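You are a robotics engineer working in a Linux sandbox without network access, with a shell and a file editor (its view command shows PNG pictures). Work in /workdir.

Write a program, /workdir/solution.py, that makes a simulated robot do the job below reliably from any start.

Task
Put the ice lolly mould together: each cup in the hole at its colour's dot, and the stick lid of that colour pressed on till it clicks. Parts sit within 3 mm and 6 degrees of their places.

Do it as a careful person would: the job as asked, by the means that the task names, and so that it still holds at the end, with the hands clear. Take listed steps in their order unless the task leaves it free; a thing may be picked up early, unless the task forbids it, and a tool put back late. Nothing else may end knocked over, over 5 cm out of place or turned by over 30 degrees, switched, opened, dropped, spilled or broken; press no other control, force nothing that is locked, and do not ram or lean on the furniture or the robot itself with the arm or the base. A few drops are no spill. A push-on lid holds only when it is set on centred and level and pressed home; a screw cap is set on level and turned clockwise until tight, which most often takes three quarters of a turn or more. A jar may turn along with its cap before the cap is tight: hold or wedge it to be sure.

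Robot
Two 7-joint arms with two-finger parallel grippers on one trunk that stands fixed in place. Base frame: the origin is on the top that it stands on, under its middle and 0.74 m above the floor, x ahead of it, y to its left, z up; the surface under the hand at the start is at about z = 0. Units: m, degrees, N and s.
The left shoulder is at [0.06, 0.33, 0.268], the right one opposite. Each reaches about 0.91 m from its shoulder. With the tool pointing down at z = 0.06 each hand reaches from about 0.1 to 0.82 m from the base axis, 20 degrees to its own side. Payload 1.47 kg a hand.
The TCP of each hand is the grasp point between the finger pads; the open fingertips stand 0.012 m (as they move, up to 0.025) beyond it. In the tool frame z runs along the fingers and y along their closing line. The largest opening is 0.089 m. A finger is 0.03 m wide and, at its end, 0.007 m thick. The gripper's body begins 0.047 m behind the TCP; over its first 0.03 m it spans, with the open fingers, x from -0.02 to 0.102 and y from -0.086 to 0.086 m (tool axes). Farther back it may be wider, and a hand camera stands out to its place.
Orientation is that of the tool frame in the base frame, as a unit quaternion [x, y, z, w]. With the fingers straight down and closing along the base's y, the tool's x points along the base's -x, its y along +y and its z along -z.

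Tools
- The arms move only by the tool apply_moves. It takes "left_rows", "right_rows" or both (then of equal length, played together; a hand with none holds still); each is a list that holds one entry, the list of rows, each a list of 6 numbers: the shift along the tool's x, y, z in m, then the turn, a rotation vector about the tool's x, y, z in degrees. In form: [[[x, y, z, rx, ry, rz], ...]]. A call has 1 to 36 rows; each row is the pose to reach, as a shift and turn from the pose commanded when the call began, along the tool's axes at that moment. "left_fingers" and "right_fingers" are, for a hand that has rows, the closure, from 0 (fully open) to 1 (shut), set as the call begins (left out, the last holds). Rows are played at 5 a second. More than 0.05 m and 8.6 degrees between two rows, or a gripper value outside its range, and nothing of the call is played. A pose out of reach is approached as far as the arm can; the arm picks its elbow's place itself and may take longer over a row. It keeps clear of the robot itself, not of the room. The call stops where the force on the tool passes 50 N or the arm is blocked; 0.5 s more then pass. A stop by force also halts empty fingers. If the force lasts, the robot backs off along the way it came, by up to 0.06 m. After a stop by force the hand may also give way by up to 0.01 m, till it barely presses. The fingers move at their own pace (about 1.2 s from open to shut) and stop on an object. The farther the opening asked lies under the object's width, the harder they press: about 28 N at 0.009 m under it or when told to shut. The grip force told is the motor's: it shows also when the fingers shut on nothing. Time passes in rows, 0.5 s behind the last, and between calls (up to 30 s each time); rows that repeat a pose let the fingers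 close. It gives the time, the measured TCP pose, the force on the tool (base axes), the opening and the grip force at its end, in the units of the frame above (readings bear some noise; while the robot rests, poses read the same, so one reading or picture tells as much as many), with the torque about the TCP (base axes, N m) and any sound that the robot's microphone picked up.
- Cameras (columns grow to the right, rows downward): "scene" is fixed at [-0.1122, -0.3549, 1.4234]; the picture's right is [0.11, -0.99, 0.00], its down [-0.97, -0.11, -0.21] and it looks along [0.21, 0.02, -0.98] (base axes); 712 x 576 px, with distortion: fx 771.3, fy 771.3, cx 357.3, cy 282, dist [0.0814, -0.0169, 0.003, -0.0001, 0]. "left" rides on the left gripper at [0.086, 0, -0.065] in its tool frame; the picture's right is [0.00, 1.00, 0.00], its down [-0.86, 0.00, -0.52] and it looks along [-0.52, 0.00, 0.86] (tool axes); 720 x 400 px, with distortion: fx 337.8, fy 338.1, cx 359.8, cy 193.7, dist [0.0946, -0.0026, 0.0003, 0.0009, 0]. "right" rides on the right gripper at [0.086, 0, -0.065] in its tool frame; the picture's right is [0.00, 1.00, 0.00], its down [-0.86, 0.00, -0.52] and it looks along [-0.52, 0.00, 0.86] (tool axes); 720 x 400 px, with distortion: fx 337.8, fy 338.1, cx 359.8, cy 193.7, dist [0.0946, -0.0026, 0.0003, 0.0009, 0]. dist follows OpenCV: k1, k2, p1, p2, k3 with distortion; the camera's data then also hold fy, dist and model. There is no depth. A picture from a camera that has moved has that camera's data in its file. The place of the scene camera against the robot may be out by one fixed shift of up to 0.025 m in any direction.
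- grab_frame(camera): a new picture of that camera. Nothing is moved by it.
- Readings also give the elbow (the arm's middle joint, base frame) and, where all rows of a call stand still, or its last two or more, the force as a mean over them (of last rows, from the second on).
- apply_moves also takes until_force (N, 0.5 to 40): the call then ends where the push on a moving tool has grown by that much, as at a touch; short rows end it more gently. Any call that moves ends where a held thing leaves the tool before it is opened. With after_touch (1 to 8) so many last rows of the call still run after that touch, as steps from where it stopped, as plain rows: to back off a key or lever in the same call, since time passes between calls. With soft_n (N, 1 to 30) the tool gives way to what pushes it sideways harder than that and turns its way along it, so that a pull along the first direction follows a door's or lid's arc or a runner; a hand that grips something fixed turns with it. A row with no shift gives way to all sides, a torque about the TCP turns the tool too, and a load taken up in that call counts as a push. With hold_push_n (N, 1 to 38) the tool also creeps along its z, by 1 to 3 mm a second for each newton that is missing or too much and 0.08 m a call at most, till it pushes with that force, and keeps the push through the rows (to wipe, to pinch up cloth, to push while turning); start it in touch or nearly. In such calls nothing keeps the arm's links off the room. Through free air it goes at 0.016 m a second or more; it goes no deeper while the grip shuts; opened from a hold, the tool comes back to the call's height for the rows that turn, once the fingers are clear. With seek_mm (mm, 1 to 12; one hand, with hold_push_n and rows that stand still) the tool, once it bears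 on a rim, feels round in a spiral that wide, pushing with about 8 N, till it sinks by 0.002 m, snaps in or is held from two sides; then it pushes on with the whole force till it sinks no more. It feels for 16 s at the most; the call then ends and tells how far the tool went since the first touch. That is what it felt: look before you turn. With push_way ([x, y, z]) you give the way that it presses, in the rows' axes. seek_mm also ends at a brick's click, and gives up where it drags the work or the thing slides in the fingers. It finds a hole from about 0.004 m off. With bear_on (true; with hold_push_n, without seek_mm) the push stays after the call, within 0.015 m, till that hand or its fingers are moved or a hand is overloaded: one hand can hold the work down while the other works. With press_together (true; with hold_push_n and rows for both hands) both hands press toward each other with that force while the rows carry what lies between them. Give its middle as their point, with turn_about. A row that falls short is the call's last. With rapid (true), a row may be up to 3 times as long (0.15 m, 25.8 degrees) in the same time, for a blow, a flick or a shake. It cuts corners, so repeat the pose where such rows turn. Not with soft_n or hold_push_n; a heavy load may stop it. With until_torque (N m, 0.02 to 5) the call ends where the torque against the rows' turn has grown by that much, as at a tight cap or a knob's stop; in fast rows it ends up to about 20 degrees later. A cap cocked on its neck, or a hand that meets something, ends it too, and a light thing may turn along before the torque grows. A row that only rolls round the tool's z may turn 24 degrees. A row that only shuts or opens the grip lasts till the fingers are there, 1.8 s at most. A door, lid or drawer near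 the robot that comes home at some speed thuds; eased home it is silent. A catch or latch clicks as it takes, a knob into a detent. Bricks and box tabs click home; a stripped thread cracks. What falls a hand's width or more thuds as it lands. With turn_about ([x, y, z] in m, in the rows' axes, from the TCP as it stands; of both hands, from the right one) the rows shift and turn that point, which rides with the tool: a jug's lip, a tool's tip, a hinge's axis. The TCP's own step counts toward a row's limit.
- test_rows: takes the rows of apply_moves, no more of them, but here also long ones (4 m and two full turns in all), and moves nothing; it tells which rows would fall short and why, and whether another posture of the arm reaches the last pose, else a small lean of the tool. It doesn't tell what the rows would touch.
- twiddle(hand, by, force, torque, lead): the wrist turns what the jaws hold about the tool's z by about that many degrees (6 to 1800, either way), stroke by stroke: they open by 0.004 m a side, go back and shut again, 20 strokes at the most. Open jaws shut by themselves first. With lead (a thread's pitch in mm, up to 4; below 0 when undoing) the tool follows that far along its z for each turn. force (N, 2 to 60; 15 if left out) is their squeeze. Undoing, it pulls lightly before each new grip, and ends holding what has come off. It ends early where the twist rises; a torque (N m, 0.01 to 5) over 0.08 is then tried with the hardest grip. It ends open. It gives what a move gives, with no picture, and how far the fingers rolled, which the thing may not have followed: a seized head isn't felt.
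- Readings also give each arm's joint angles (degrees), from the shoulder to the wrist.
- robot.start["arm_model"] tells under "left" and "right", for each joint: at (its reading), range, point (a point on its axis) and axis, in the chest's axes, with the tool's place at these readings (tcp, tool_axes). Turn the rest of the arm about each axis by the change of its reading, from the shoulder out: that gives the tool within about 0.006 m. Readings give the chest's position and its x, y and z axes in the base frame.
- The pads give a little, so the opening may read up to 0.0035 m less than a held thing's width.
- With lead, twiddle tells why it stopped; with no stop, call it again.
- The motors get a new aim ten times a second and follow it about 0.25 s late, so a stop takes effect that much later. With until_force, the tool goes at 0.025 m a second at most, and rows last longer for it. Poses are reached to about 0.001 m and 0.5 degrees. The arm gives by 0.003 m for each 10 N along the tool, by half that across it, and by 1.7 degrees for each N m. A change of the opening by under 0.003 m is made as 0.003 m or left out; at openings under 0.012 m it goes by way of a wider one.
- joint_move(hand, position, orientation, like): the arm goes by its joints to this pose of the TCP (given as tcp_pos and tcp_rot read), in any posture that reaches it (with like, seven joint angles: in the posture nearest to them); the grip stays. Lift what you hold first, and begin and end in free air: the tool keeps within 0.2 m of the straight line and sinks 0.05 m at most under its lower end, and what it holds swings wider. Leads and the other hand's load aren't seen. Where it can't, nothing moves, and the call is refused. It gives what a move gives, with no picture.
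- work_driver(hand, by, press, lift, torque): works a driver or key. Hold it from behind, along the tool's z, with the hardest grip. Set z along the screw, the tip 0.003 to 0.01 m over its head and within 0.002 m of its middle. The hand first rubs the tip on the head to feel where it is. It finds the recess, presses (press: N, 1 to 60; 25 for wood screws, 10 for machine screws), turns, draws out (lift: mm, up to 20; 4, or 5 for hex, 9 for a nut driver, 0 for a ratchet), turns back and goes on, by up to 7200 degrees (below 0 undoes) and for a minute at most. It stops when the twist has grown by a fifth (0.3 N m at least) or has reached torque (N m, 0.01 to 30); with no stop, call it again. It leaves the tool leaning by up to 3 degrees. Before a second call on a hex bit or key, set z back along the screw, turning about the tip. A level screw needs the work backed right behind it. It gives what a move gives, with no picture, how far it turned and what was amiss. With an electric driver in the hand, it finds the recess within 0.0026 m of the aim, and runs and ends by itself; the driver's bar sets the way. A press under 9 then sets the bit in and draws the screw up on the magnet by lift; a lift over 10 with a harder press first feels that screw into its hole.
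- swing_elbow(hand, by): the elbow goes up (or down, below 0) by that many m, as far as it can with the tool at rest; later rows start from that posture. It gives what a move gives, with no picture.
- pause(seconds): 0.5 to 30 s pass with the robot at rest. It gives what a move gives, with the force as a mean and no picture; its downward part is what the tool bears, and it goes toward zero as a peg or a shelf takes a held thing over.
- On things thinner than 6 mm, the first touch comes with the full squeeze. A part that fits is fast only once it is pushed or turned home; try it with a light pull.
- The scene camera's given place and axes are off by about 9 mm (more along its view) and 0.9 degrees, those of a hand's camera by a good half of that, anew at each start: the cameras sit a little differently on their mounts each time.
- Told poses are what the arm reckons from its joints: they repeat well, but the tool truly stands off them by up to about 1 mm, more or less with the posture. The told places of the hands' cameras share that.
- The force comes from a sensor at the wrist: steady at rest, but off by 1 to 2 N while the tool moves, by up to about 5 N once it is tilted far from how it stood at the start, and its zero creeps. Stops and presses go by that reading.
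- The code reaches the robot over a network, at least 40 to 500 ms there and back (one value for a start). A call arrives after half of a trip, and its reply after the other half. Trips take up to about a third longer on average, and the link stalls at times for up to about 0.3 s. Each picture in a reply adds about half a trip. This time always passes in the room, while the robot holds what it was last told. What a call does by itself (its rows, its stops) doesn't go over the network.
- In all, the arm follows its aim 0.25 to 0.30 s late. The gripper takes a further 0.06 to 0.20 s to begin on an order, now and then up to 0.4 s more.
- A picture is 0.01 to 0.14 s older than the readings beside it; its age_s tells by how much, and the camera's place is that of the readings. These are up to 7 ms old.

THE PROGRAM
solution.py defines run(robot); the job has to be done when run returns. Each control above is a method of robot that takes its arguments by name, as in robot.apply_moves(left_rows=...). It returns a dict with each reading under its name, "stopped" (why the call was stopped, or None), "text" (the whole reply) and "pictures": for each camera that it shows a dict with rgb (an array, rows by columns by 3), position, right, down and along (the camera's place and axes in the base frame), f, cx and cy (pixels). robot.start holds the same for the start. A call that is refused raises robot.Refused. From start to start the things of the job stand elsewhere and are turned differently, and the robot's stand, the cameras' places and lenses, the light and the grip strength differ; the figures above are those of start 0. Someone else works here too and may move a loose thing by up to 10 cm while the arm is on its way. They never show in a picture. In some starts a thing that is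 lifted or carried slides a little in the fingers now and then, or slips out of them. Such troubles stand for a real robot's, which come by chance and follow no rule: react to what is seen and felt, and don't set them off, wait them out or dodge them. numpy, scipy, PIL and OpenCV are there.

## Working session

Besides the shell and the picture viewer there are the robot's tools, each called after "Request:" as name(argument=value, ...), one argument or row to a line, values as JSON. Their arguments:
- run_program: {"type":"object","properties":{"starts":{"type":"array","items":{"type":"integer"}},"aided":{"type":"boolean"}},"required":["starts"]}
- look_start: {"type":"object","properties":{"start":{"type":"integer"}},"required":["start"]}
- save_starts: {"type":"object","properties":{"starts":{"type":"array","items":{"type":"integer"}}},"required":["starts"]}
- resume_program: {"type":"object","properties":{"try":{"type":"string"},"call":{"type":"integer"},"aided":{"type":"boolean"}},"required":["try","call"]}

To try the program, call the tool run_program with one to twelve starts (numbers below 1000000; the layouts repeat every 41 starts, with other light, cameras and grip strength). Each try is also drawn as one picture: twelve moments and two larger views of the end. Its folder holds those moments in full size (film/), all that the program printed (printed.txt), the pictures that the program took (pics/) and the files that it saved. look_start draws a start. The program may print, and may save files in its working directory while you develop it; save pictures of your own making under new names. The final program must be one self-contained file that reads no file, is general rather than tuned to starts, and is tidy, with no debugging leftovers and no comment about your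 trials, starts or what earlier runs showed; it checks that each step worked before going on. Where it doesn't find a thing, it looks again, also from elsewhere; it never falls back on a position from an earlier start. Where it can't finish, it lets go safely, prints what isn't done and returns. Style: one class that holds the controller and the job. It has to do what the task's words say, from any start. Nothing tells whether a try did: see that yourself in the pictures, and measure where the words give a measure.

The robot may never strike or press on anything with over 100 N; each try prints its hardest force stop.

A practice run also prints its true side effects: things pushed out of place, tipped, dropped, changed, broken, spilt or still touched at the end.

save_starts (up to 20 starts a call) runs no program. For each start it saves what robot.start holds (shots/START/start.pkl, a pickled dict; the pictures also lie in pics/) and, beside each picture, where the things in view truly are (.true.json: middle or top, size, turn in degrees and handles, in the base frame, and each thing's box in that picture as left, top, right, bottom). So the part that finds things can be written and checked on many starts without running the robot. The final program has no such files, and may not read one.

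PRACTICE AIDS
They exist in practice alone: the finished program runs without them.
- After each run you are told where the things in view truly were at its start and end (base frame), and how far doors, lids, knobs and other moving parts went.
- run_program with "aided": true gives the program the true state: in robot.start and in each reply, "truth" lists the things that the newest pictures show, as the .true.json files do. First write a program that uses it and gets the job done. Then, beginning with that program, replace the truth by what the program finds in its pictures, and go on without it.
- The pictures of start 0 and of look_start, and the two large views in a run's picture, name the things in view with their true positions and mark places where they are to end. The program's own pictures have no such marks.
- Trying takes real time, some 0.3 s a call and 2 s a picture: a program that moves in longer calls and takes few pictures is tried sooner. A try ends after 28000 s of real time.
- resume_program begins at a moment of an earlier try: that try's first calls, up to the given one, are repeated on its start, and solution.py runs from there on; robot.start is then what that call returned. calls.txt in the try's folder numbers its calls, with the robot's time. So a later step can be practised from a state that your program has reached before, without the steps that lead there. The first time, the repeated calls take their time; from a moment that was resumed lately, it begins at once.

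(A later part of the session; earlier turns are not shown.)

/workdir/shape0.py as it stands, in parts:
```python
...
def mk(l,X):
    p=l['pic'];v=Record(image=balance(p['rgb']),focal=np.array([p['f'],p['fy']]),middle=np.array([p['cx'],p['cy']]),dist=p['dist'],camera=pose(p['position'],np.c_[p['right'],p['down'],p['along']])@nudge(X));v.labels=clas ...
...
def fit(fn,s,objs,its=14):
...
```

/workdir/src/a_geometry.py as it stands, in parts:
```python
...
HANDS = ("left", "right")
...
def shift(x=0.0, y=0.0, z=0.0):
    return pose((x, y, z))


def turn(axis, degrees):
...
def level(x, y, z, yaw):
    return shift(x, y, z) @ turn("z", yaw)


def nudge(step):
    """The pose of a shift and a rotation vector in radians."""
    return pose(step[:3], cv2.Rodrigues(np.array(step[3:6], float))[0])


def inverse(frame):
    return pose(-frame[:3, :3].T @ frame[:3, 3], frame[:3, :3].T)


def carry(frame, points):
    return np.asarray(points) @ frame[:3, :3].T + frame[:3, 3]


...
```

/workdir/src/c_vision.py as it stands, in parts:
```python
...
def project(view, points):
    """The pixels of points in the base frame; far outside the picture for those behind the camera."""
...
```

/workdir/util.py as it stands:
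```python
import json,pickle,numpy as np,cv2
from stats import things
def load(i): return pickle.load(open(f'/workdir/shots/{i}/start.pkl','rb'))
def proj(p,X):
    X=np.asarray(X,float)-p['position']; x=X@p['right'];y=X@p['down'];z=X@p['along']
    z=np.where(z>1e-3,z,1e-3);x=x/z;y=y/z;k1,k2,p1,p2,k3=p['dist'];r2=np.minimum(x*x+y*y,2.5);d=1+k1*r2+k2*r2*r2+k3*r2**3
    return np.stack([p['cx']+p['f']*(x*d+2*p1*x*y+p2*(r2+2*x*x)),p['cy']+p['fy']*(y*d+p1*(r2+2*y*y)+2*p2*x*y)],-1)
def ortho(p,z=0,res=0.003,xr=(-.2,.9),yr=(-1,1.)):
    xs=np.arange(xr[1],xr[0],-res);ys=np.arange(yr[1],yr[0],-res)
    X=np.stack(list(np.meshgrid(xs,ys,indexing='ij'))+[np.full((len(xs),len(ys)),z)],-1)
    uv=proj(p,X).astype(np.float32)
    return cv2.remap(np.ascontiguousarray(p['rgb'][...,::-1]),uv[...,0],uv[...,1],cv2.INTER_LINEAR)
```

Request:
run_program(
  starts=[3],
  aided=true,
)

```text
start 3: the program ran to its end; ended at 129 s after 75 calls; force stops 0; side effects: none; picture: runs/007_start3/film.png
truly, at the start (base frame, m): lolly stand middle [0.362, 0.064, 0.033], turned -3.0 degrees; red lolly cup middle [0.405, 0.238, 0.043], turned 110.0 degrees; yellow lolly cup middle [0.335, 0.391, 0.048], turned -94.0 degrees; blue lolly cup middle [0.475, 0.381, 0.048], turned -94.0 degrees; green lolly cup middle [0.475, 0.193, 0.043], turned 63.0 degrees; purple lolly cup middle [0.405, 0.386, 0.048], turned -94.0 degrees; orange lolly cup middle [0.193, 0.188, 0.043], turned -110.0 degrees; red stick lid middle [0.435, -0.052, 0.02], turned -142.0 degrees; yellow stick lid middle [0.248, -0.251, 0.054], turned -94.0 degrees; blue stick lid middle [0.142, -0.23, 0.054], turned -139.0 degrees; green stick lid middle [0.1, 0.003, 0.02], turned -14.0 degrees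; purple stick lid middle [0.318, -0.256, 0.054], turned -94.0 degrees; orange stick lid middle [0.237, -0.061, 0.02], turned 83.0 degrees; cup drainer middle [0.402, 0.343, 0.012], turned -94.0 degrees; stick block middle [0.251, -0.208, 0.028], turned -94.0 degrees; leaflet middle [0.644, 0.054, 0.133], turned -94.0 degrees
truly, at the end (base frame, m): lolly stand middle [0.362, 0.064, 0.033], turned -3.0 degrees; red lolly cup middle [0.405, 0.238, 0.043], turned 110.0 degrees; yellow lolly cup middle [0.363, 0.096, 0.054], turned -3.0 degrees; blue lolly cup middle [0.475, 0.381, 0.048], turned -94.0 degrees; green lolly cup middle [0.475, 0.193, 0.043], turned 63.0 degrees; purple lolly cup middle [0.405, 0.386, 0.048], turned -94.0 degrees; orange lolly cup middle [0.193, 0.188, 0.043], turned -110.0 degrees; red stick lid middle [0.435, -0.052, 0.02], turned -142.0 degrees; yellow stick lid middle [0.363, 0.096, 0.087], turned 177.0 degrees; blue stick lid middle [0.142, -0.23, 0.054], turned -139.0 degrees; green stick lid middle [0.1, 0.003, 0.02], turned -14.0 degrees; purple stick lid middle [0.318, -0.256, 0.054], turned -94.0 degrees; orange stick lid middle [0.237, -0.061, 0.02], turned 83.0 degrees; cup drainer middle [0.402, 0.343, 0.012], turned -94.0 degrees; leaflet middle [0.644, 0.054, 0.133], turned -94.0 degrees; stick block middle [0.251, -0.208, 0.028], turned -94.0 degrees
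 [0.0, -0.01, 0.01] 0.0266 0.1 []
shut 91.5 [0.2473, -0.251, 0.093] [-0.2, -0.1, 0.0] [0.02, -0.02, 0.0] 0.0118 27.6 []
up 93.4 [0.2476, -0.2512, 0.1934] [0.4, 0.1, -0.3] [-0.01, 0.06, -0.01] 0.0118 27.5 []
right want [  38.   10.   18.  104.   -3.   66. -120.] got [  35.    10.4   21.2  104.1   -4.2   66.1 -119.4] err [-0.0003 -0.0001  0.0004] 99.3
over 101.7 [0.3634, 0.0957, 0.1423] [-0.2, 0.2, 0.1] [-0.02, -0.03, 0.0] 0.0118 28.3 []
STOP stopped in row 10 (right hand): the force on the tool changed by as much as was asked; the commanded pose now lies on the row's line, as far along as the tool got
touch 105.0 [0.3633, 0.0959, 0.1276] [0.2, 0.2, 0.5] [-0.02, 0.03, 0.0] 0.0118 27.9 ["stopped in row 10 (right hand): the force on the tool changed by as much as was asked; the commanded pose now lies on the row's line, as far along as the tool got"]
push 106.3 [0.3634, 0.096, 0.1275] [0.2, -0.1, 2.1] [0.01, 0.05, 0.01] 0.0118 27.9 []
push 107.6 [0.3635, 0.096, 0.1275] [-0.5, -1.0, 4.4] [0.0, 0.06, 0.0] 0.0118 28.0 []
push 108.8 [0.3636, 0.0961, 0.1275] [-0.8, -1.8, 6.7] [-0.05, 0.11, 0.0] 0.0118 27.6 []
push 110.1 [0.3636, 0.0961, 0.1274] [-0.3, -1.5, 7.6] [-0.05, 0.09, -0.01] 0.0118 27.9 []
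push 111.4 [0.3637, 0.0962, 0.1274] [-1.1, -2.6, 9.7] [-0.07, 0.08, 0.0] 0.0118 28.1 []
push 112.6 [0.3636, 0.0962, 0.1274] [-1.3, -3.1, 11.2] [-0.09, 0.14, 0.0] 0.0118 27.8 []
push 113.9 [0.3637, 0.0963, 0.1273] [-1.9, -3.7, 13.3] [-0.13, 0.13, 0.01] 0.0118 27.9 []
push 115.1 [0.3637, 0.0964, 0.1273] [-2.6, -4.8, 15.0] [-0.14, 0.14, 0.01] 0.0118 28.5 []
push 116.4 [0.3637, 0.0966, 0.1273] [-3.3, -5.6, 17.4] [-0.23, 0.18, 0.04] 0.0118 28.1 []
push 117.6 [0.3637, 0.0966, 0.1273] [-3.5, -6.4, 18.8] [-0.22, 0.18, 0.04] 0.0118 27.8 []
push 118.9 [0.3636, 0.0962, 0.1262] [-4.3, -8.0, 19.8] [-0.2, 0.26, 0.03] 0.0118 27.9 ['heard: snap']
push 120.2 [0.3637, 0.0963, 0.1262] [-4.4, -7.8, 19.8] [-0.22, 0.22, 0.03] 0.0118 28.0 []
push 121.4 [0.3638, 0.0962, 0.1262] [-4.9, -8.5, 22.6] [-0.24, 0.28, 0.03] 0.0118 27.8 []
push 122.7 [0.3639, 0.0962, 0.1262] [-5.3, -9.3, 24.7] [-0.26, 0.32, 0.03] 0.0118 27.8 []
relax 124.0 [0.3639, 0.096, 0.1262] [-1.0, -3.2, 9.9] [-0.01, 0.13, 0.0] 0.0118 28.0 []
{'name': 'yellow stick lid', 'centre': [0.363, 0.096, 0.087], 'size': [0.054, 0.034, 0.092], 'yaw': 177.0, 'tilt': 0, 'foot_top_z': [0.041, 0.133]} {'name': 'yellow lolly cup', 'centre': [0.363, 0.096, 0.054], 'size': [0.055, 0.034, 0.085], 'yaw': -3.0, 'tilt': 0, 'foot_top_z': [0.011, 0.096]}
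```

```bash
cd /workdir; grep -v "want" runs/007_start3/printed.txt | cut -c1-330
```

```text
at 24.2 [0.3346, 0.391, 0.0915] [-0.6, 0.0, 0.2] [-0.01, -0.09, 0.01] 0.0403 0.0 []
shut 25.8 [0.3344, 0.391, 0.0917] [-0.1, 0.0, 0.5] [0.01, 0.03, 0.01] 0.0255 27.8 []
up 27.7 [0.3347, 0.391, 0.1917] [-0.1, -0.9, -0.3] [0.13, -0.02, 0.0] 0.0255 28.0 []
STOP stopped in row 12 (left hand): the force on the tool changed by as much as was asked; the commanded pose now lies on the row's line, as far along as the tool got
seat 60.8 [0.3638, 0.0958, 0.0974] [-0.2, -1.2, 0.7] [-0.02, 0.0, 0.02] 0.0255 28.0 ["stopped in row 12 (left hand): the force on the tool changed by as much as was asked; the commanded pose now lies on the row's line, as far along as the tool got"]
open 62.5 [0.3638, 0.0957, 0.0974] [0.2, -0.2, 0.1] [0.04, 0.02, 0.0] 0.0352 0.0 []
{'name': 'yellow lolly cup', 'centre': [0.363, 0.096, 0.054], 'size': [0.055, 0.034, 0.085], 'yaw': -3.0, 'tilt': 0, 'foot_top_z': [0.011, 0.096]}
at 89.8 [0.2474, -0.251, 0.093] [-0.1, 0.0, 0.1] [0.0, -0.01, 0.01] 0.0266 0.1 []
shut 91.5 [0.2473, -0.251, 0.093] [-0.2, -0.1, 0.0] [0.02, -0.02, 0.0] 0.0118 27.6 []
up 93.4 [0.2476, -0.2512, 0.1934] [0.4, 0.1, -0.3] [-0.01, 0.06, -0.01] 0.0118 27.5 []
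over 101.7 [0.3634, 0.0957, 0.1423] [-0.2, 0.2, 0.1] [-0.02, -0.03, 0.0] 0.0118 28.3 []
STOP stopped in row 10 (right hand): the force on the tool changed by as much as was asked; the commanded pose now lies on the row's line, as far along as the tool got
touch 105.0 [0.3633, 0.0959, 0.1276] [0.2, 0.2, 0.5] [-0.02, 0.03, 0.0] 0.0118 27.9 ["stopped in row 10 (right hand): the force on the tool changed by as much as was asked; the commanded pose now lies on the row's line, as far along as the tool got"]
push 106.3 [0.3634, 0.096, 0.1275] [0.2, -0.1, 2.1] [0.01, 0.05, 0.01] 0.0118 27.9 []
push 107.6 [0.3635, 0.096, 0.1275] [-0.5, -1.0, 4.4] [0.0, 0.06, 0.0] 0.0118 28.0 []
push 108.8 [0.3636, 0.0961, 0.1275] [-0.8, -1.8, 6.7] [-0.05, 0.11, 0.0] 0.0118 27.6 []
push 110.1 [0.3636, 0.0961, 0.1274] [-0.3, -1.5, 7.6] [-0.05, 0.09, -0.01] 0.0118 27.9 []
push 111.4 [0.3637, 0.0962, 0.1274] [-1.1, -2.6, 9.7] [-0.07, 0.08, 0.0] 0.0118 28.1 []
push 112.6 [0.3636, 0.0962, 0.1274] [-1.3, -3.1, 11.2] [-0.09, 0.14, 0.0] 0.0118 27.8 []
push 113.9 [0.3637, 0.0963, 0.1273] [-1.9, -3.7, 13.3] [-0.13, 0.13, 0.01] 0.0118 27.9 []
push 115.1 [0.3637, 0.0964, 0.1273] [-2.6, -4.8, 15.0] [-0.14, 0.14, 0.01] 0.0118 28.5 []
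push 116.4 [0.3637, 0.0966, 0.1273] [-3.3, -5.6, 17.4] [-0.23, 0.18, 0.04] 0.0118 28.1 []
push 117.6 [0.3637, 0.0966, 0.1273] [-3.5, -6.4, 18.8] [-0.22, 0.18, 0.04] 0.0118 27.8 []
push 118.9 [0.3636, 0.0962, 0.1262] [-4.3, -8.0, 19.8] [-0.2, 0.26, 0.03] 0.0118 27.9 ['heard: snap']
push 120.2 [0.3637, 0.0963, 0.1262] [-4.4, -7.8, 19.8] [-0.22, 0.22, 0.03] 0.0118 28.0 []
push 121.4 [0.3638, 0.0962, 0.1262] [-4.9, -8.5, 22.6] [-0.24, 0.28, 0.03] 0.0118 27.8 []
push 122.7 [0.3639, 0.0962, 0.1262] [-5.3, -9.3, 24.7] [-0.26, 0.32, 0.03] 0.0118 27.8 []
relax 124.0 [0.3639, 0.096, 0.1262] [-1.0, -3.2, 9.9] [-0.01, 0.13, 0.0] 0.0118 28.0 []
{'name': 'yellow stick lid', 'centre': [0.363, 0.096, 0.087], 'size': [0.054, 0.034, 0.092], 'yaw': 177.0, 'tilt': 0, 'foot_top_z': [0.041, 0.133]} {'name': 'yellow lolly cup', 'centre': [0.363, 0.096, 0.054], 'size': [0.055, 0.034, 0.085], 'yaw': -3.0, 'tilt': 0, 'foot_top_z': [0.011, 0.096]}
```

```bash
cd /workdir; cat > shape1.py <<'E'
exec(open('shape0.py').read().split("if __name__")[0])
L=pickle.load(open('runs/007_start3/log.pkl','rb'));print([(i,l['tag'],l['cam'][0]) for i,l in enumerate(L)])
D0=np.array([[x,y,0] for y in(.056,-.056) for x in(-.07,0,.07)]);S0=level(.362,.064,.066,-3)
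def dots(v):
    o=[];im=v.image;ch=im.max(2)-im.min(2)
    for k,u in enumerate(project(v,carry(S0,D0))):
        n,lab,st,ce=cv2.connectedComponentsWithStats((v.labels==k).astype(np.uint8))
        d=np.linalg.norm(ce-u,axis=1);j=d.argmin()
        if d[j]>15 or st[j,4]>400:o.append([np.nan]*2);continue
        mm=cv2.dilate((lab==j).astype(np.uint8),np.ones((5,5)))>0;ww=np.clip((ch-np.percentile(ch[mm],10))/(np.median(ch[lab==j])-np.percentile(ch[mm],10)),0,1)*mm
        yy,xx=np.mgrid[:400,:720];o.append([(ww*xx).sum()/ww.sum(),(ww*yy).sum()/ww.sum()])
    return np.array(o)
X={}
for h in HANDS:
    V=[mk(l,np.zeros(6)) for l in L if l['tag']=='cal' and l['cam']==h];O=[dots(v) for v in V]
    def f(x):
        r=[]
        for v,o in zip(V,O):
            w=Record(**vars(v));w.camera=v.camera@nudge(x[:6]);r.append(np.nan_to_num(project(w,carry(S0@level(*x[6:10]),D0))-o).ravel())
        return np.r_[np.concatenate(r),x[:3]/.005*.3,x[3:6]/.01*.3]
    r=least_squares(f,np.zeros(10),loss='soft_l1',f_scale=.5);X[h]=r.x[:6]
    sd=np.sqrt(np.diag(np.linalg.inv(r.jac.T@r.jac)))*.2
    print(h,r.x[:3]*1000,np.degrees(r.x[3:6]),r.x[6:9]*1000,r.x[9],r.fun[:-6].std(),'sd',sd*1000,[np.isfinite(o).sum()//2 for o in O])
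V=[mk(l,X[l['cam']]) for l in L]
s0=np.array([19,8,4,55,22,12,7,2.5,27.3,16.8,12.5,22.5,12.5,8,85.])
by=lambda t:[(v,l) for v,l in zip(V,L) if l['tag']==t]
objs=[]
def intool(v,l,h):
    w=Record(**vars(v));w.camera=inverse(l['tcp'][h])@v.camera;return w
objs.append(dict(T=shift(z=.0865)@turn('x',180),c=1,views=[intool(v,l,'left') for v,l in by('cupheld')]))
objs.append(dict(T=shift(z=.0865)@turn('x',180),c=1,views=[intool(v,l,'left') for v,l in by('held')[:1]]))
objs.append(dict(T=level(.405,.238,0,110),c=0,views=[V[0],V[1],V[4],V[3]][:3]))
s,t=fit(cup,s0,objs[:1])
s2,t2=fit(cup,s,objs[:2])
t+=t2
g=lambda tag,k=0:cv2.resize(by(tag)[k][1]['pic']['rgb'][...,::-1],(560,311),interpolation=cv2.INTER_AREA)
cv2.imwrite('pics/m.png',np.vstack([np.hstack(t[:7]),np.hstack([g('pre'),g('over',0),g('over',1)]),np.hstack([g('pre',1),g('lidover',0),g('lidover',1)])]))
E
python3 shape1.py
```

```text
[(0, 'cal', 'l'), (1, 'cal', 'l'), (2, 'cal', 'l'), (3, 'cal', 'l'), (4, 'pre', 'l'), (5, 'held', 'l'), (6, 'cupheld', 'r'), (7, 'held', 'l'), (8, 'cupheld', 'r'), (9, 'held', 'l'), (10, 'cupheld', 'r'), (11, 'held', 'l'), (12, 'over', 'l'), (13, 'over', 'l'), (14, 'placed', 'l'), (15, 'cal', 'r'), (16, 'cal', 'r'), (17, 'cal', 'r'), (18, 'cal', 'r'), (19, 'pre', 'r'), (20, 'lidheld', 'r'), (21, 'lidover', 'r'), (22, 'lidover', 'r'), (23, 'done', 'r')]
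left [0.52 0.37 3.5 ] [ 0.16  0.68 -0.28] [ 0.02 -0.68 -1.81] 0.782442784301049 0.2814232339624789 sd [  0.54   0.4    0.18   1.48   2.1    4.39   0.04   0.04   0.15 263.32] [np.int64(6), np.int64(6), np.int64(6), np.int64(4)]
right [  9.18  -0.31 -14.23] [-0.16 -0.07  0.05] [ 0.71 -0.2   2.71] 0.541689544099017 3.123574450580981 sd [  0.85   0.88   0.47   3.12   3.25   5.32   0.08   0.07   0.33 320.65] [np.int64(3), np.int64(3), np.int64(3), np.int64(2)]
[19.98  9.05  5.33 56.35 22.81 11.76  8.19  2.47 28.26 17.1  13.36 23.61 13.22  9.94 86.65] rms 0.24490788700756386
[-0.37  1.78 85.07] -0.29243685052920687 178.7720989168371 low -1.9484086998668855
[20.04  9.04  5.51 56.35 22.8  11.76  8.19  2.47 28.22 17.28 13.64 23.52 13.35  9.59 86.59] rms 0.24947822237322428
[-0.4   1.78 85.08] -0.3783892461366181 178.73253573472286 low -1.9050299240684772
[ 1.55  0.72 85.05] -0.06462607207919224 178.9875128500096 low -1.9326191855594672
```

View /workdir/pics/m.png

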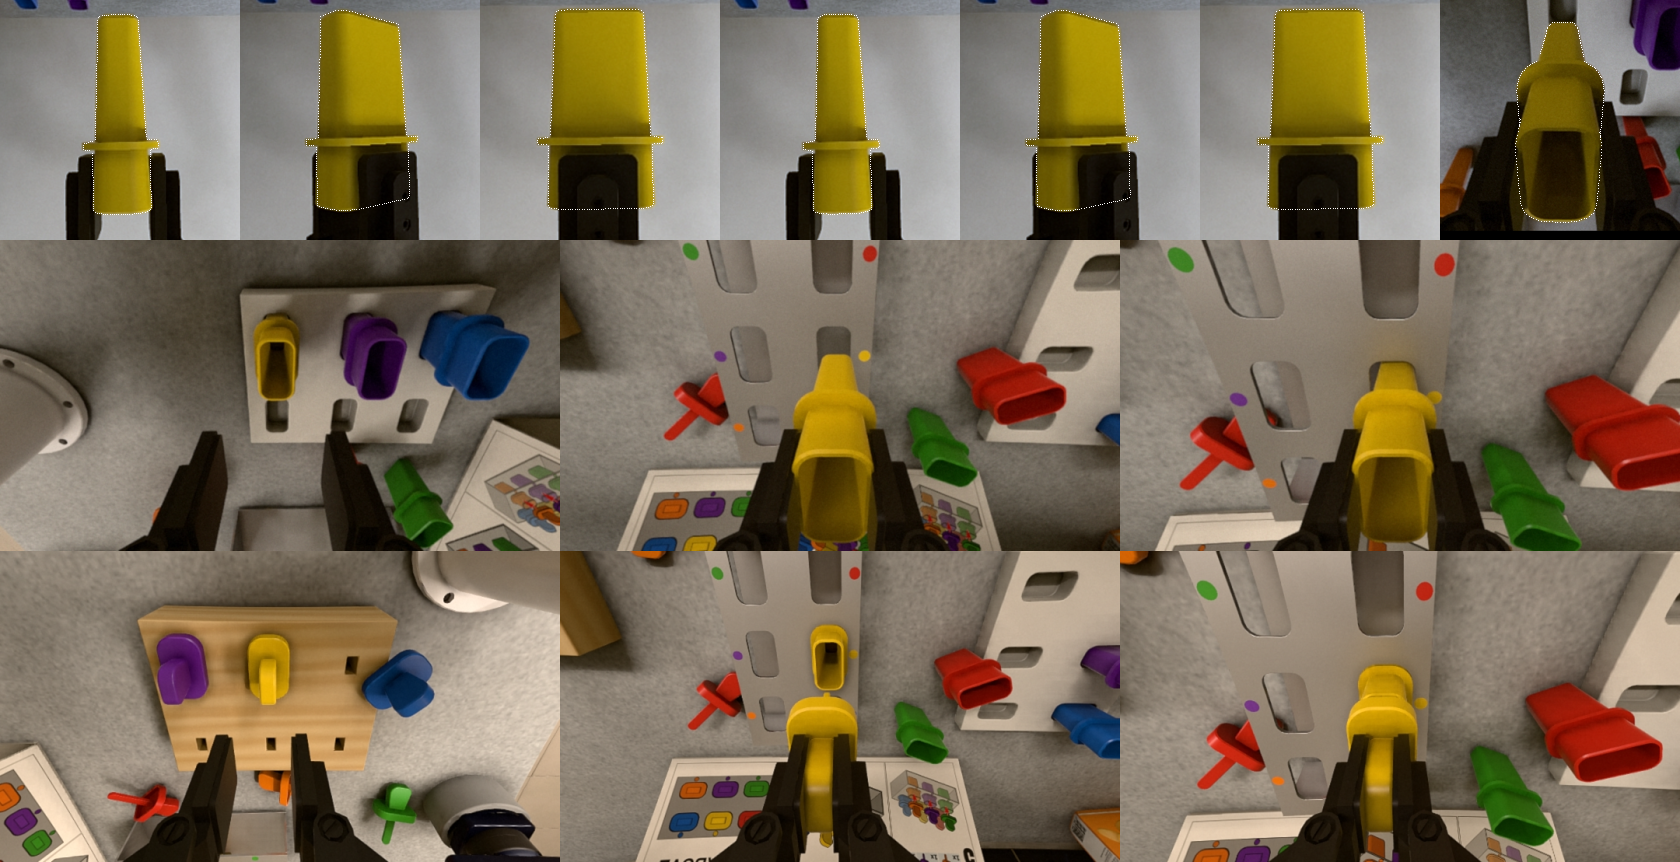

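```bash
cd /workdir; cat > t.py <<'E'
exec(open('shape1.py').read().split("X={}")[0])
t=[]
pal=np.array([[0,0,255],[0,255,255],[255,0,0],[0,255,0],[255,0,160],[0,128,255],[60,90,120],[0,0,0]],np.uint8)
for l in L[15:17]:
    v=mk(l,np.zeros(6));im=v.image[...,::-1].clip(0,255).astype(np.uint8).copy()
    for u in project(v,carry(S0,D0)):cv2.circle(im,tuple(int(a) for a in u),2,(255,255,255))
    t.append(np.hstack([im,pal[v.labels]]))
    print(dots(v))
cv2.imwrite('pics/m.png',np.vstack(t))
E
python3 t.py
```

```text
[(0, 'cal', 'l'), (1, 'cal', 'l'), (2, 'cal', 'l'), (3, 'cal', 'l'), (4, 'pre', 'l'), (5, 'held', 'l'), (6, 'cupheld', 'r'), (7, 'held', 'l'), (8, 'cupheld', 'r'), (9, 'held', 'l'), (10, 'cupheld', 'r'), (11, 'held', 'l'), (12, 'over', 'l'), (13, 'over', 'l'), (14, 'placed', 'l'), (15, 'cal', 'r'), (16, 'cal', 'r'), (17, 'cal', 'r'), (18, 'cal', 'r'), (19, 'pre', 'r'), (20, 'lidheld', 'r'), (21, 'lidover', 'r'), (22, 'lidover', 'r'), (23, 'done', 'r')]
[[   nan    nan]
 [   nan    nan]
 [   nan    nan]
 [276.91 100.87]
 [276.05 193.17]
 [274.11 280.66]]
[[   nan    nan]
 [   nan    nan]
 [310.08 268.81]
 [   nan    nan]
 [308.04 138.27]
 [227.9  177.72]]
```

View /workdir/pics/m.png

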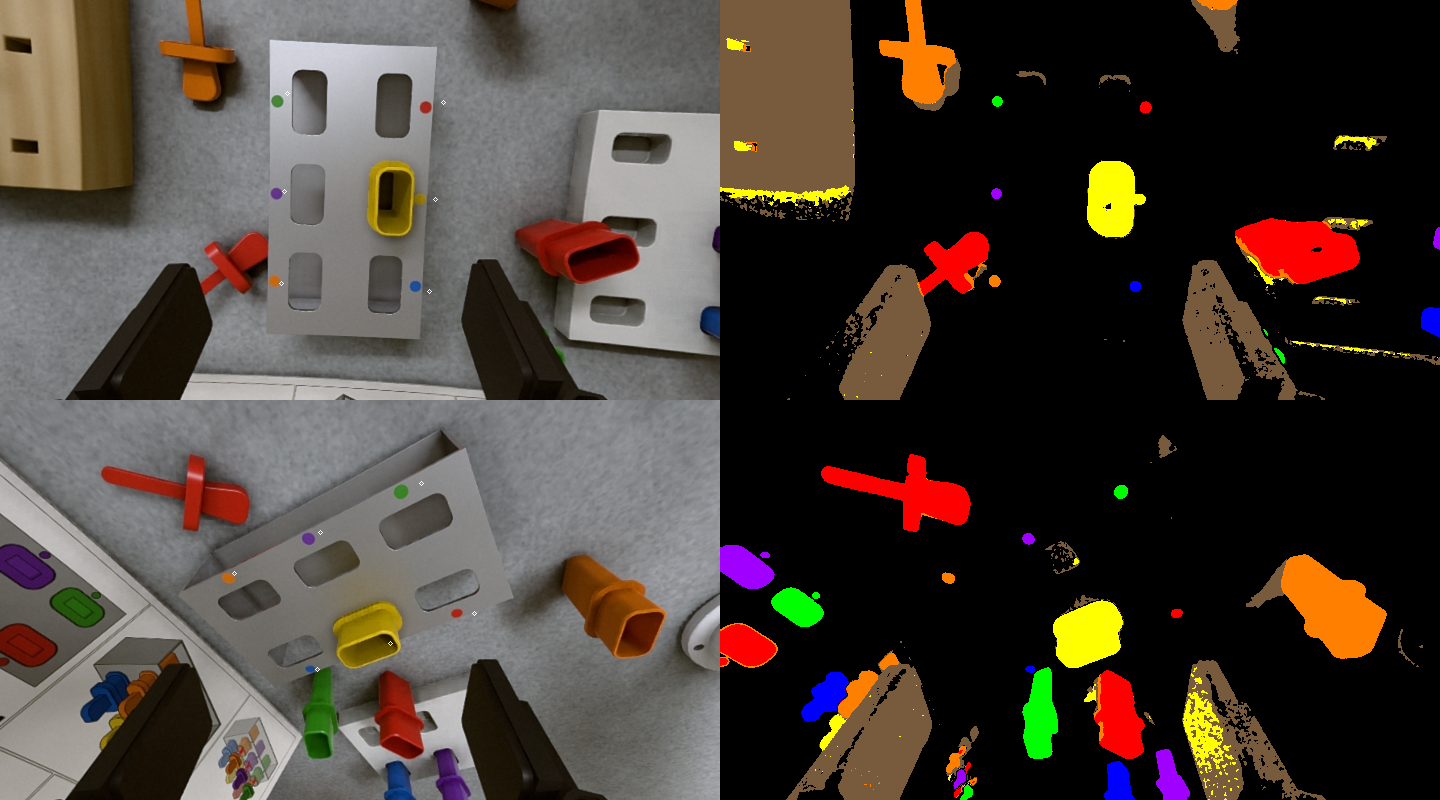

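```bash
cd /workdir; cat > t.py <<'E'
exec(open('shape0.py').read().split("if __name__")[0])
X=np.r_[.0026,-.001,-.0004,np.radians([.5076,.3873,.1115])]
L=pickle.load(open('runs/006_start5/log.pkl','rb'));L5=pickle.load(open('runs/005_start5/log.pkl','rb'))
def box(im,v,T,h,col=(0,255,0)):
    C=np.array(list(product((-1,1),repeat=3)))*h
    for i in range(8):
        for j in range(i):
            if (C[i]!=C[j]).sum()==1:
                uv=project(v,carry(T,np.linspace(C[i],C[j],30)));uv=uv[(np.abs(uv)<2000).all(1)]
                cv2.polylines(im,[np.rint(uv).astype(np.int32)],False,col,1,16)
B=[(shift(z=.025),(.047,.047,.025)),(shift(0,0,.075),(.036,.036,.025)),(shift(-.012,0,.108),(.075,.025,.01)),(shift(-.005,0,.11)@turn('y',-12)@shift(z=.35),(.018,.018,.35))]
LF=level(.656,.118,0,2)@shift(x=-.0965)@turn('y',26.8)@shift(z=.1485)
t=[]
import util
for v in [mk(L[9],X),mk(L[10],X),mk(L5[11],X),mk(dict(pic=util.load(4)['pictures']['scene']),np.zeros(6)),mk(dict(pic=util.load(38)['pictures']['scene']),np.zeros(6)),mk(dict(pic=util.load(17)['pictures']['scene']),np.zeros(6))]:
    im=(255*(v.image[...,::-1].clip(0,255)/255)**.7).astype(np.uint8).copy()
    for T,h in B:box(im,v,T,h)
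    if len(t)==2: box(im,v,LF,(.0001,.21,.1485),(0,0,255))
    t.append(cv2.resize(im[:400] if len(t)!=3 else im[100:500],(600,333)))
cv2.imwrite('pics/m.png',np.vstack([np.hstack(t[:3]),np.hstack(t[3:])]))
E
python3 t.py
```

```text
(no output)
```

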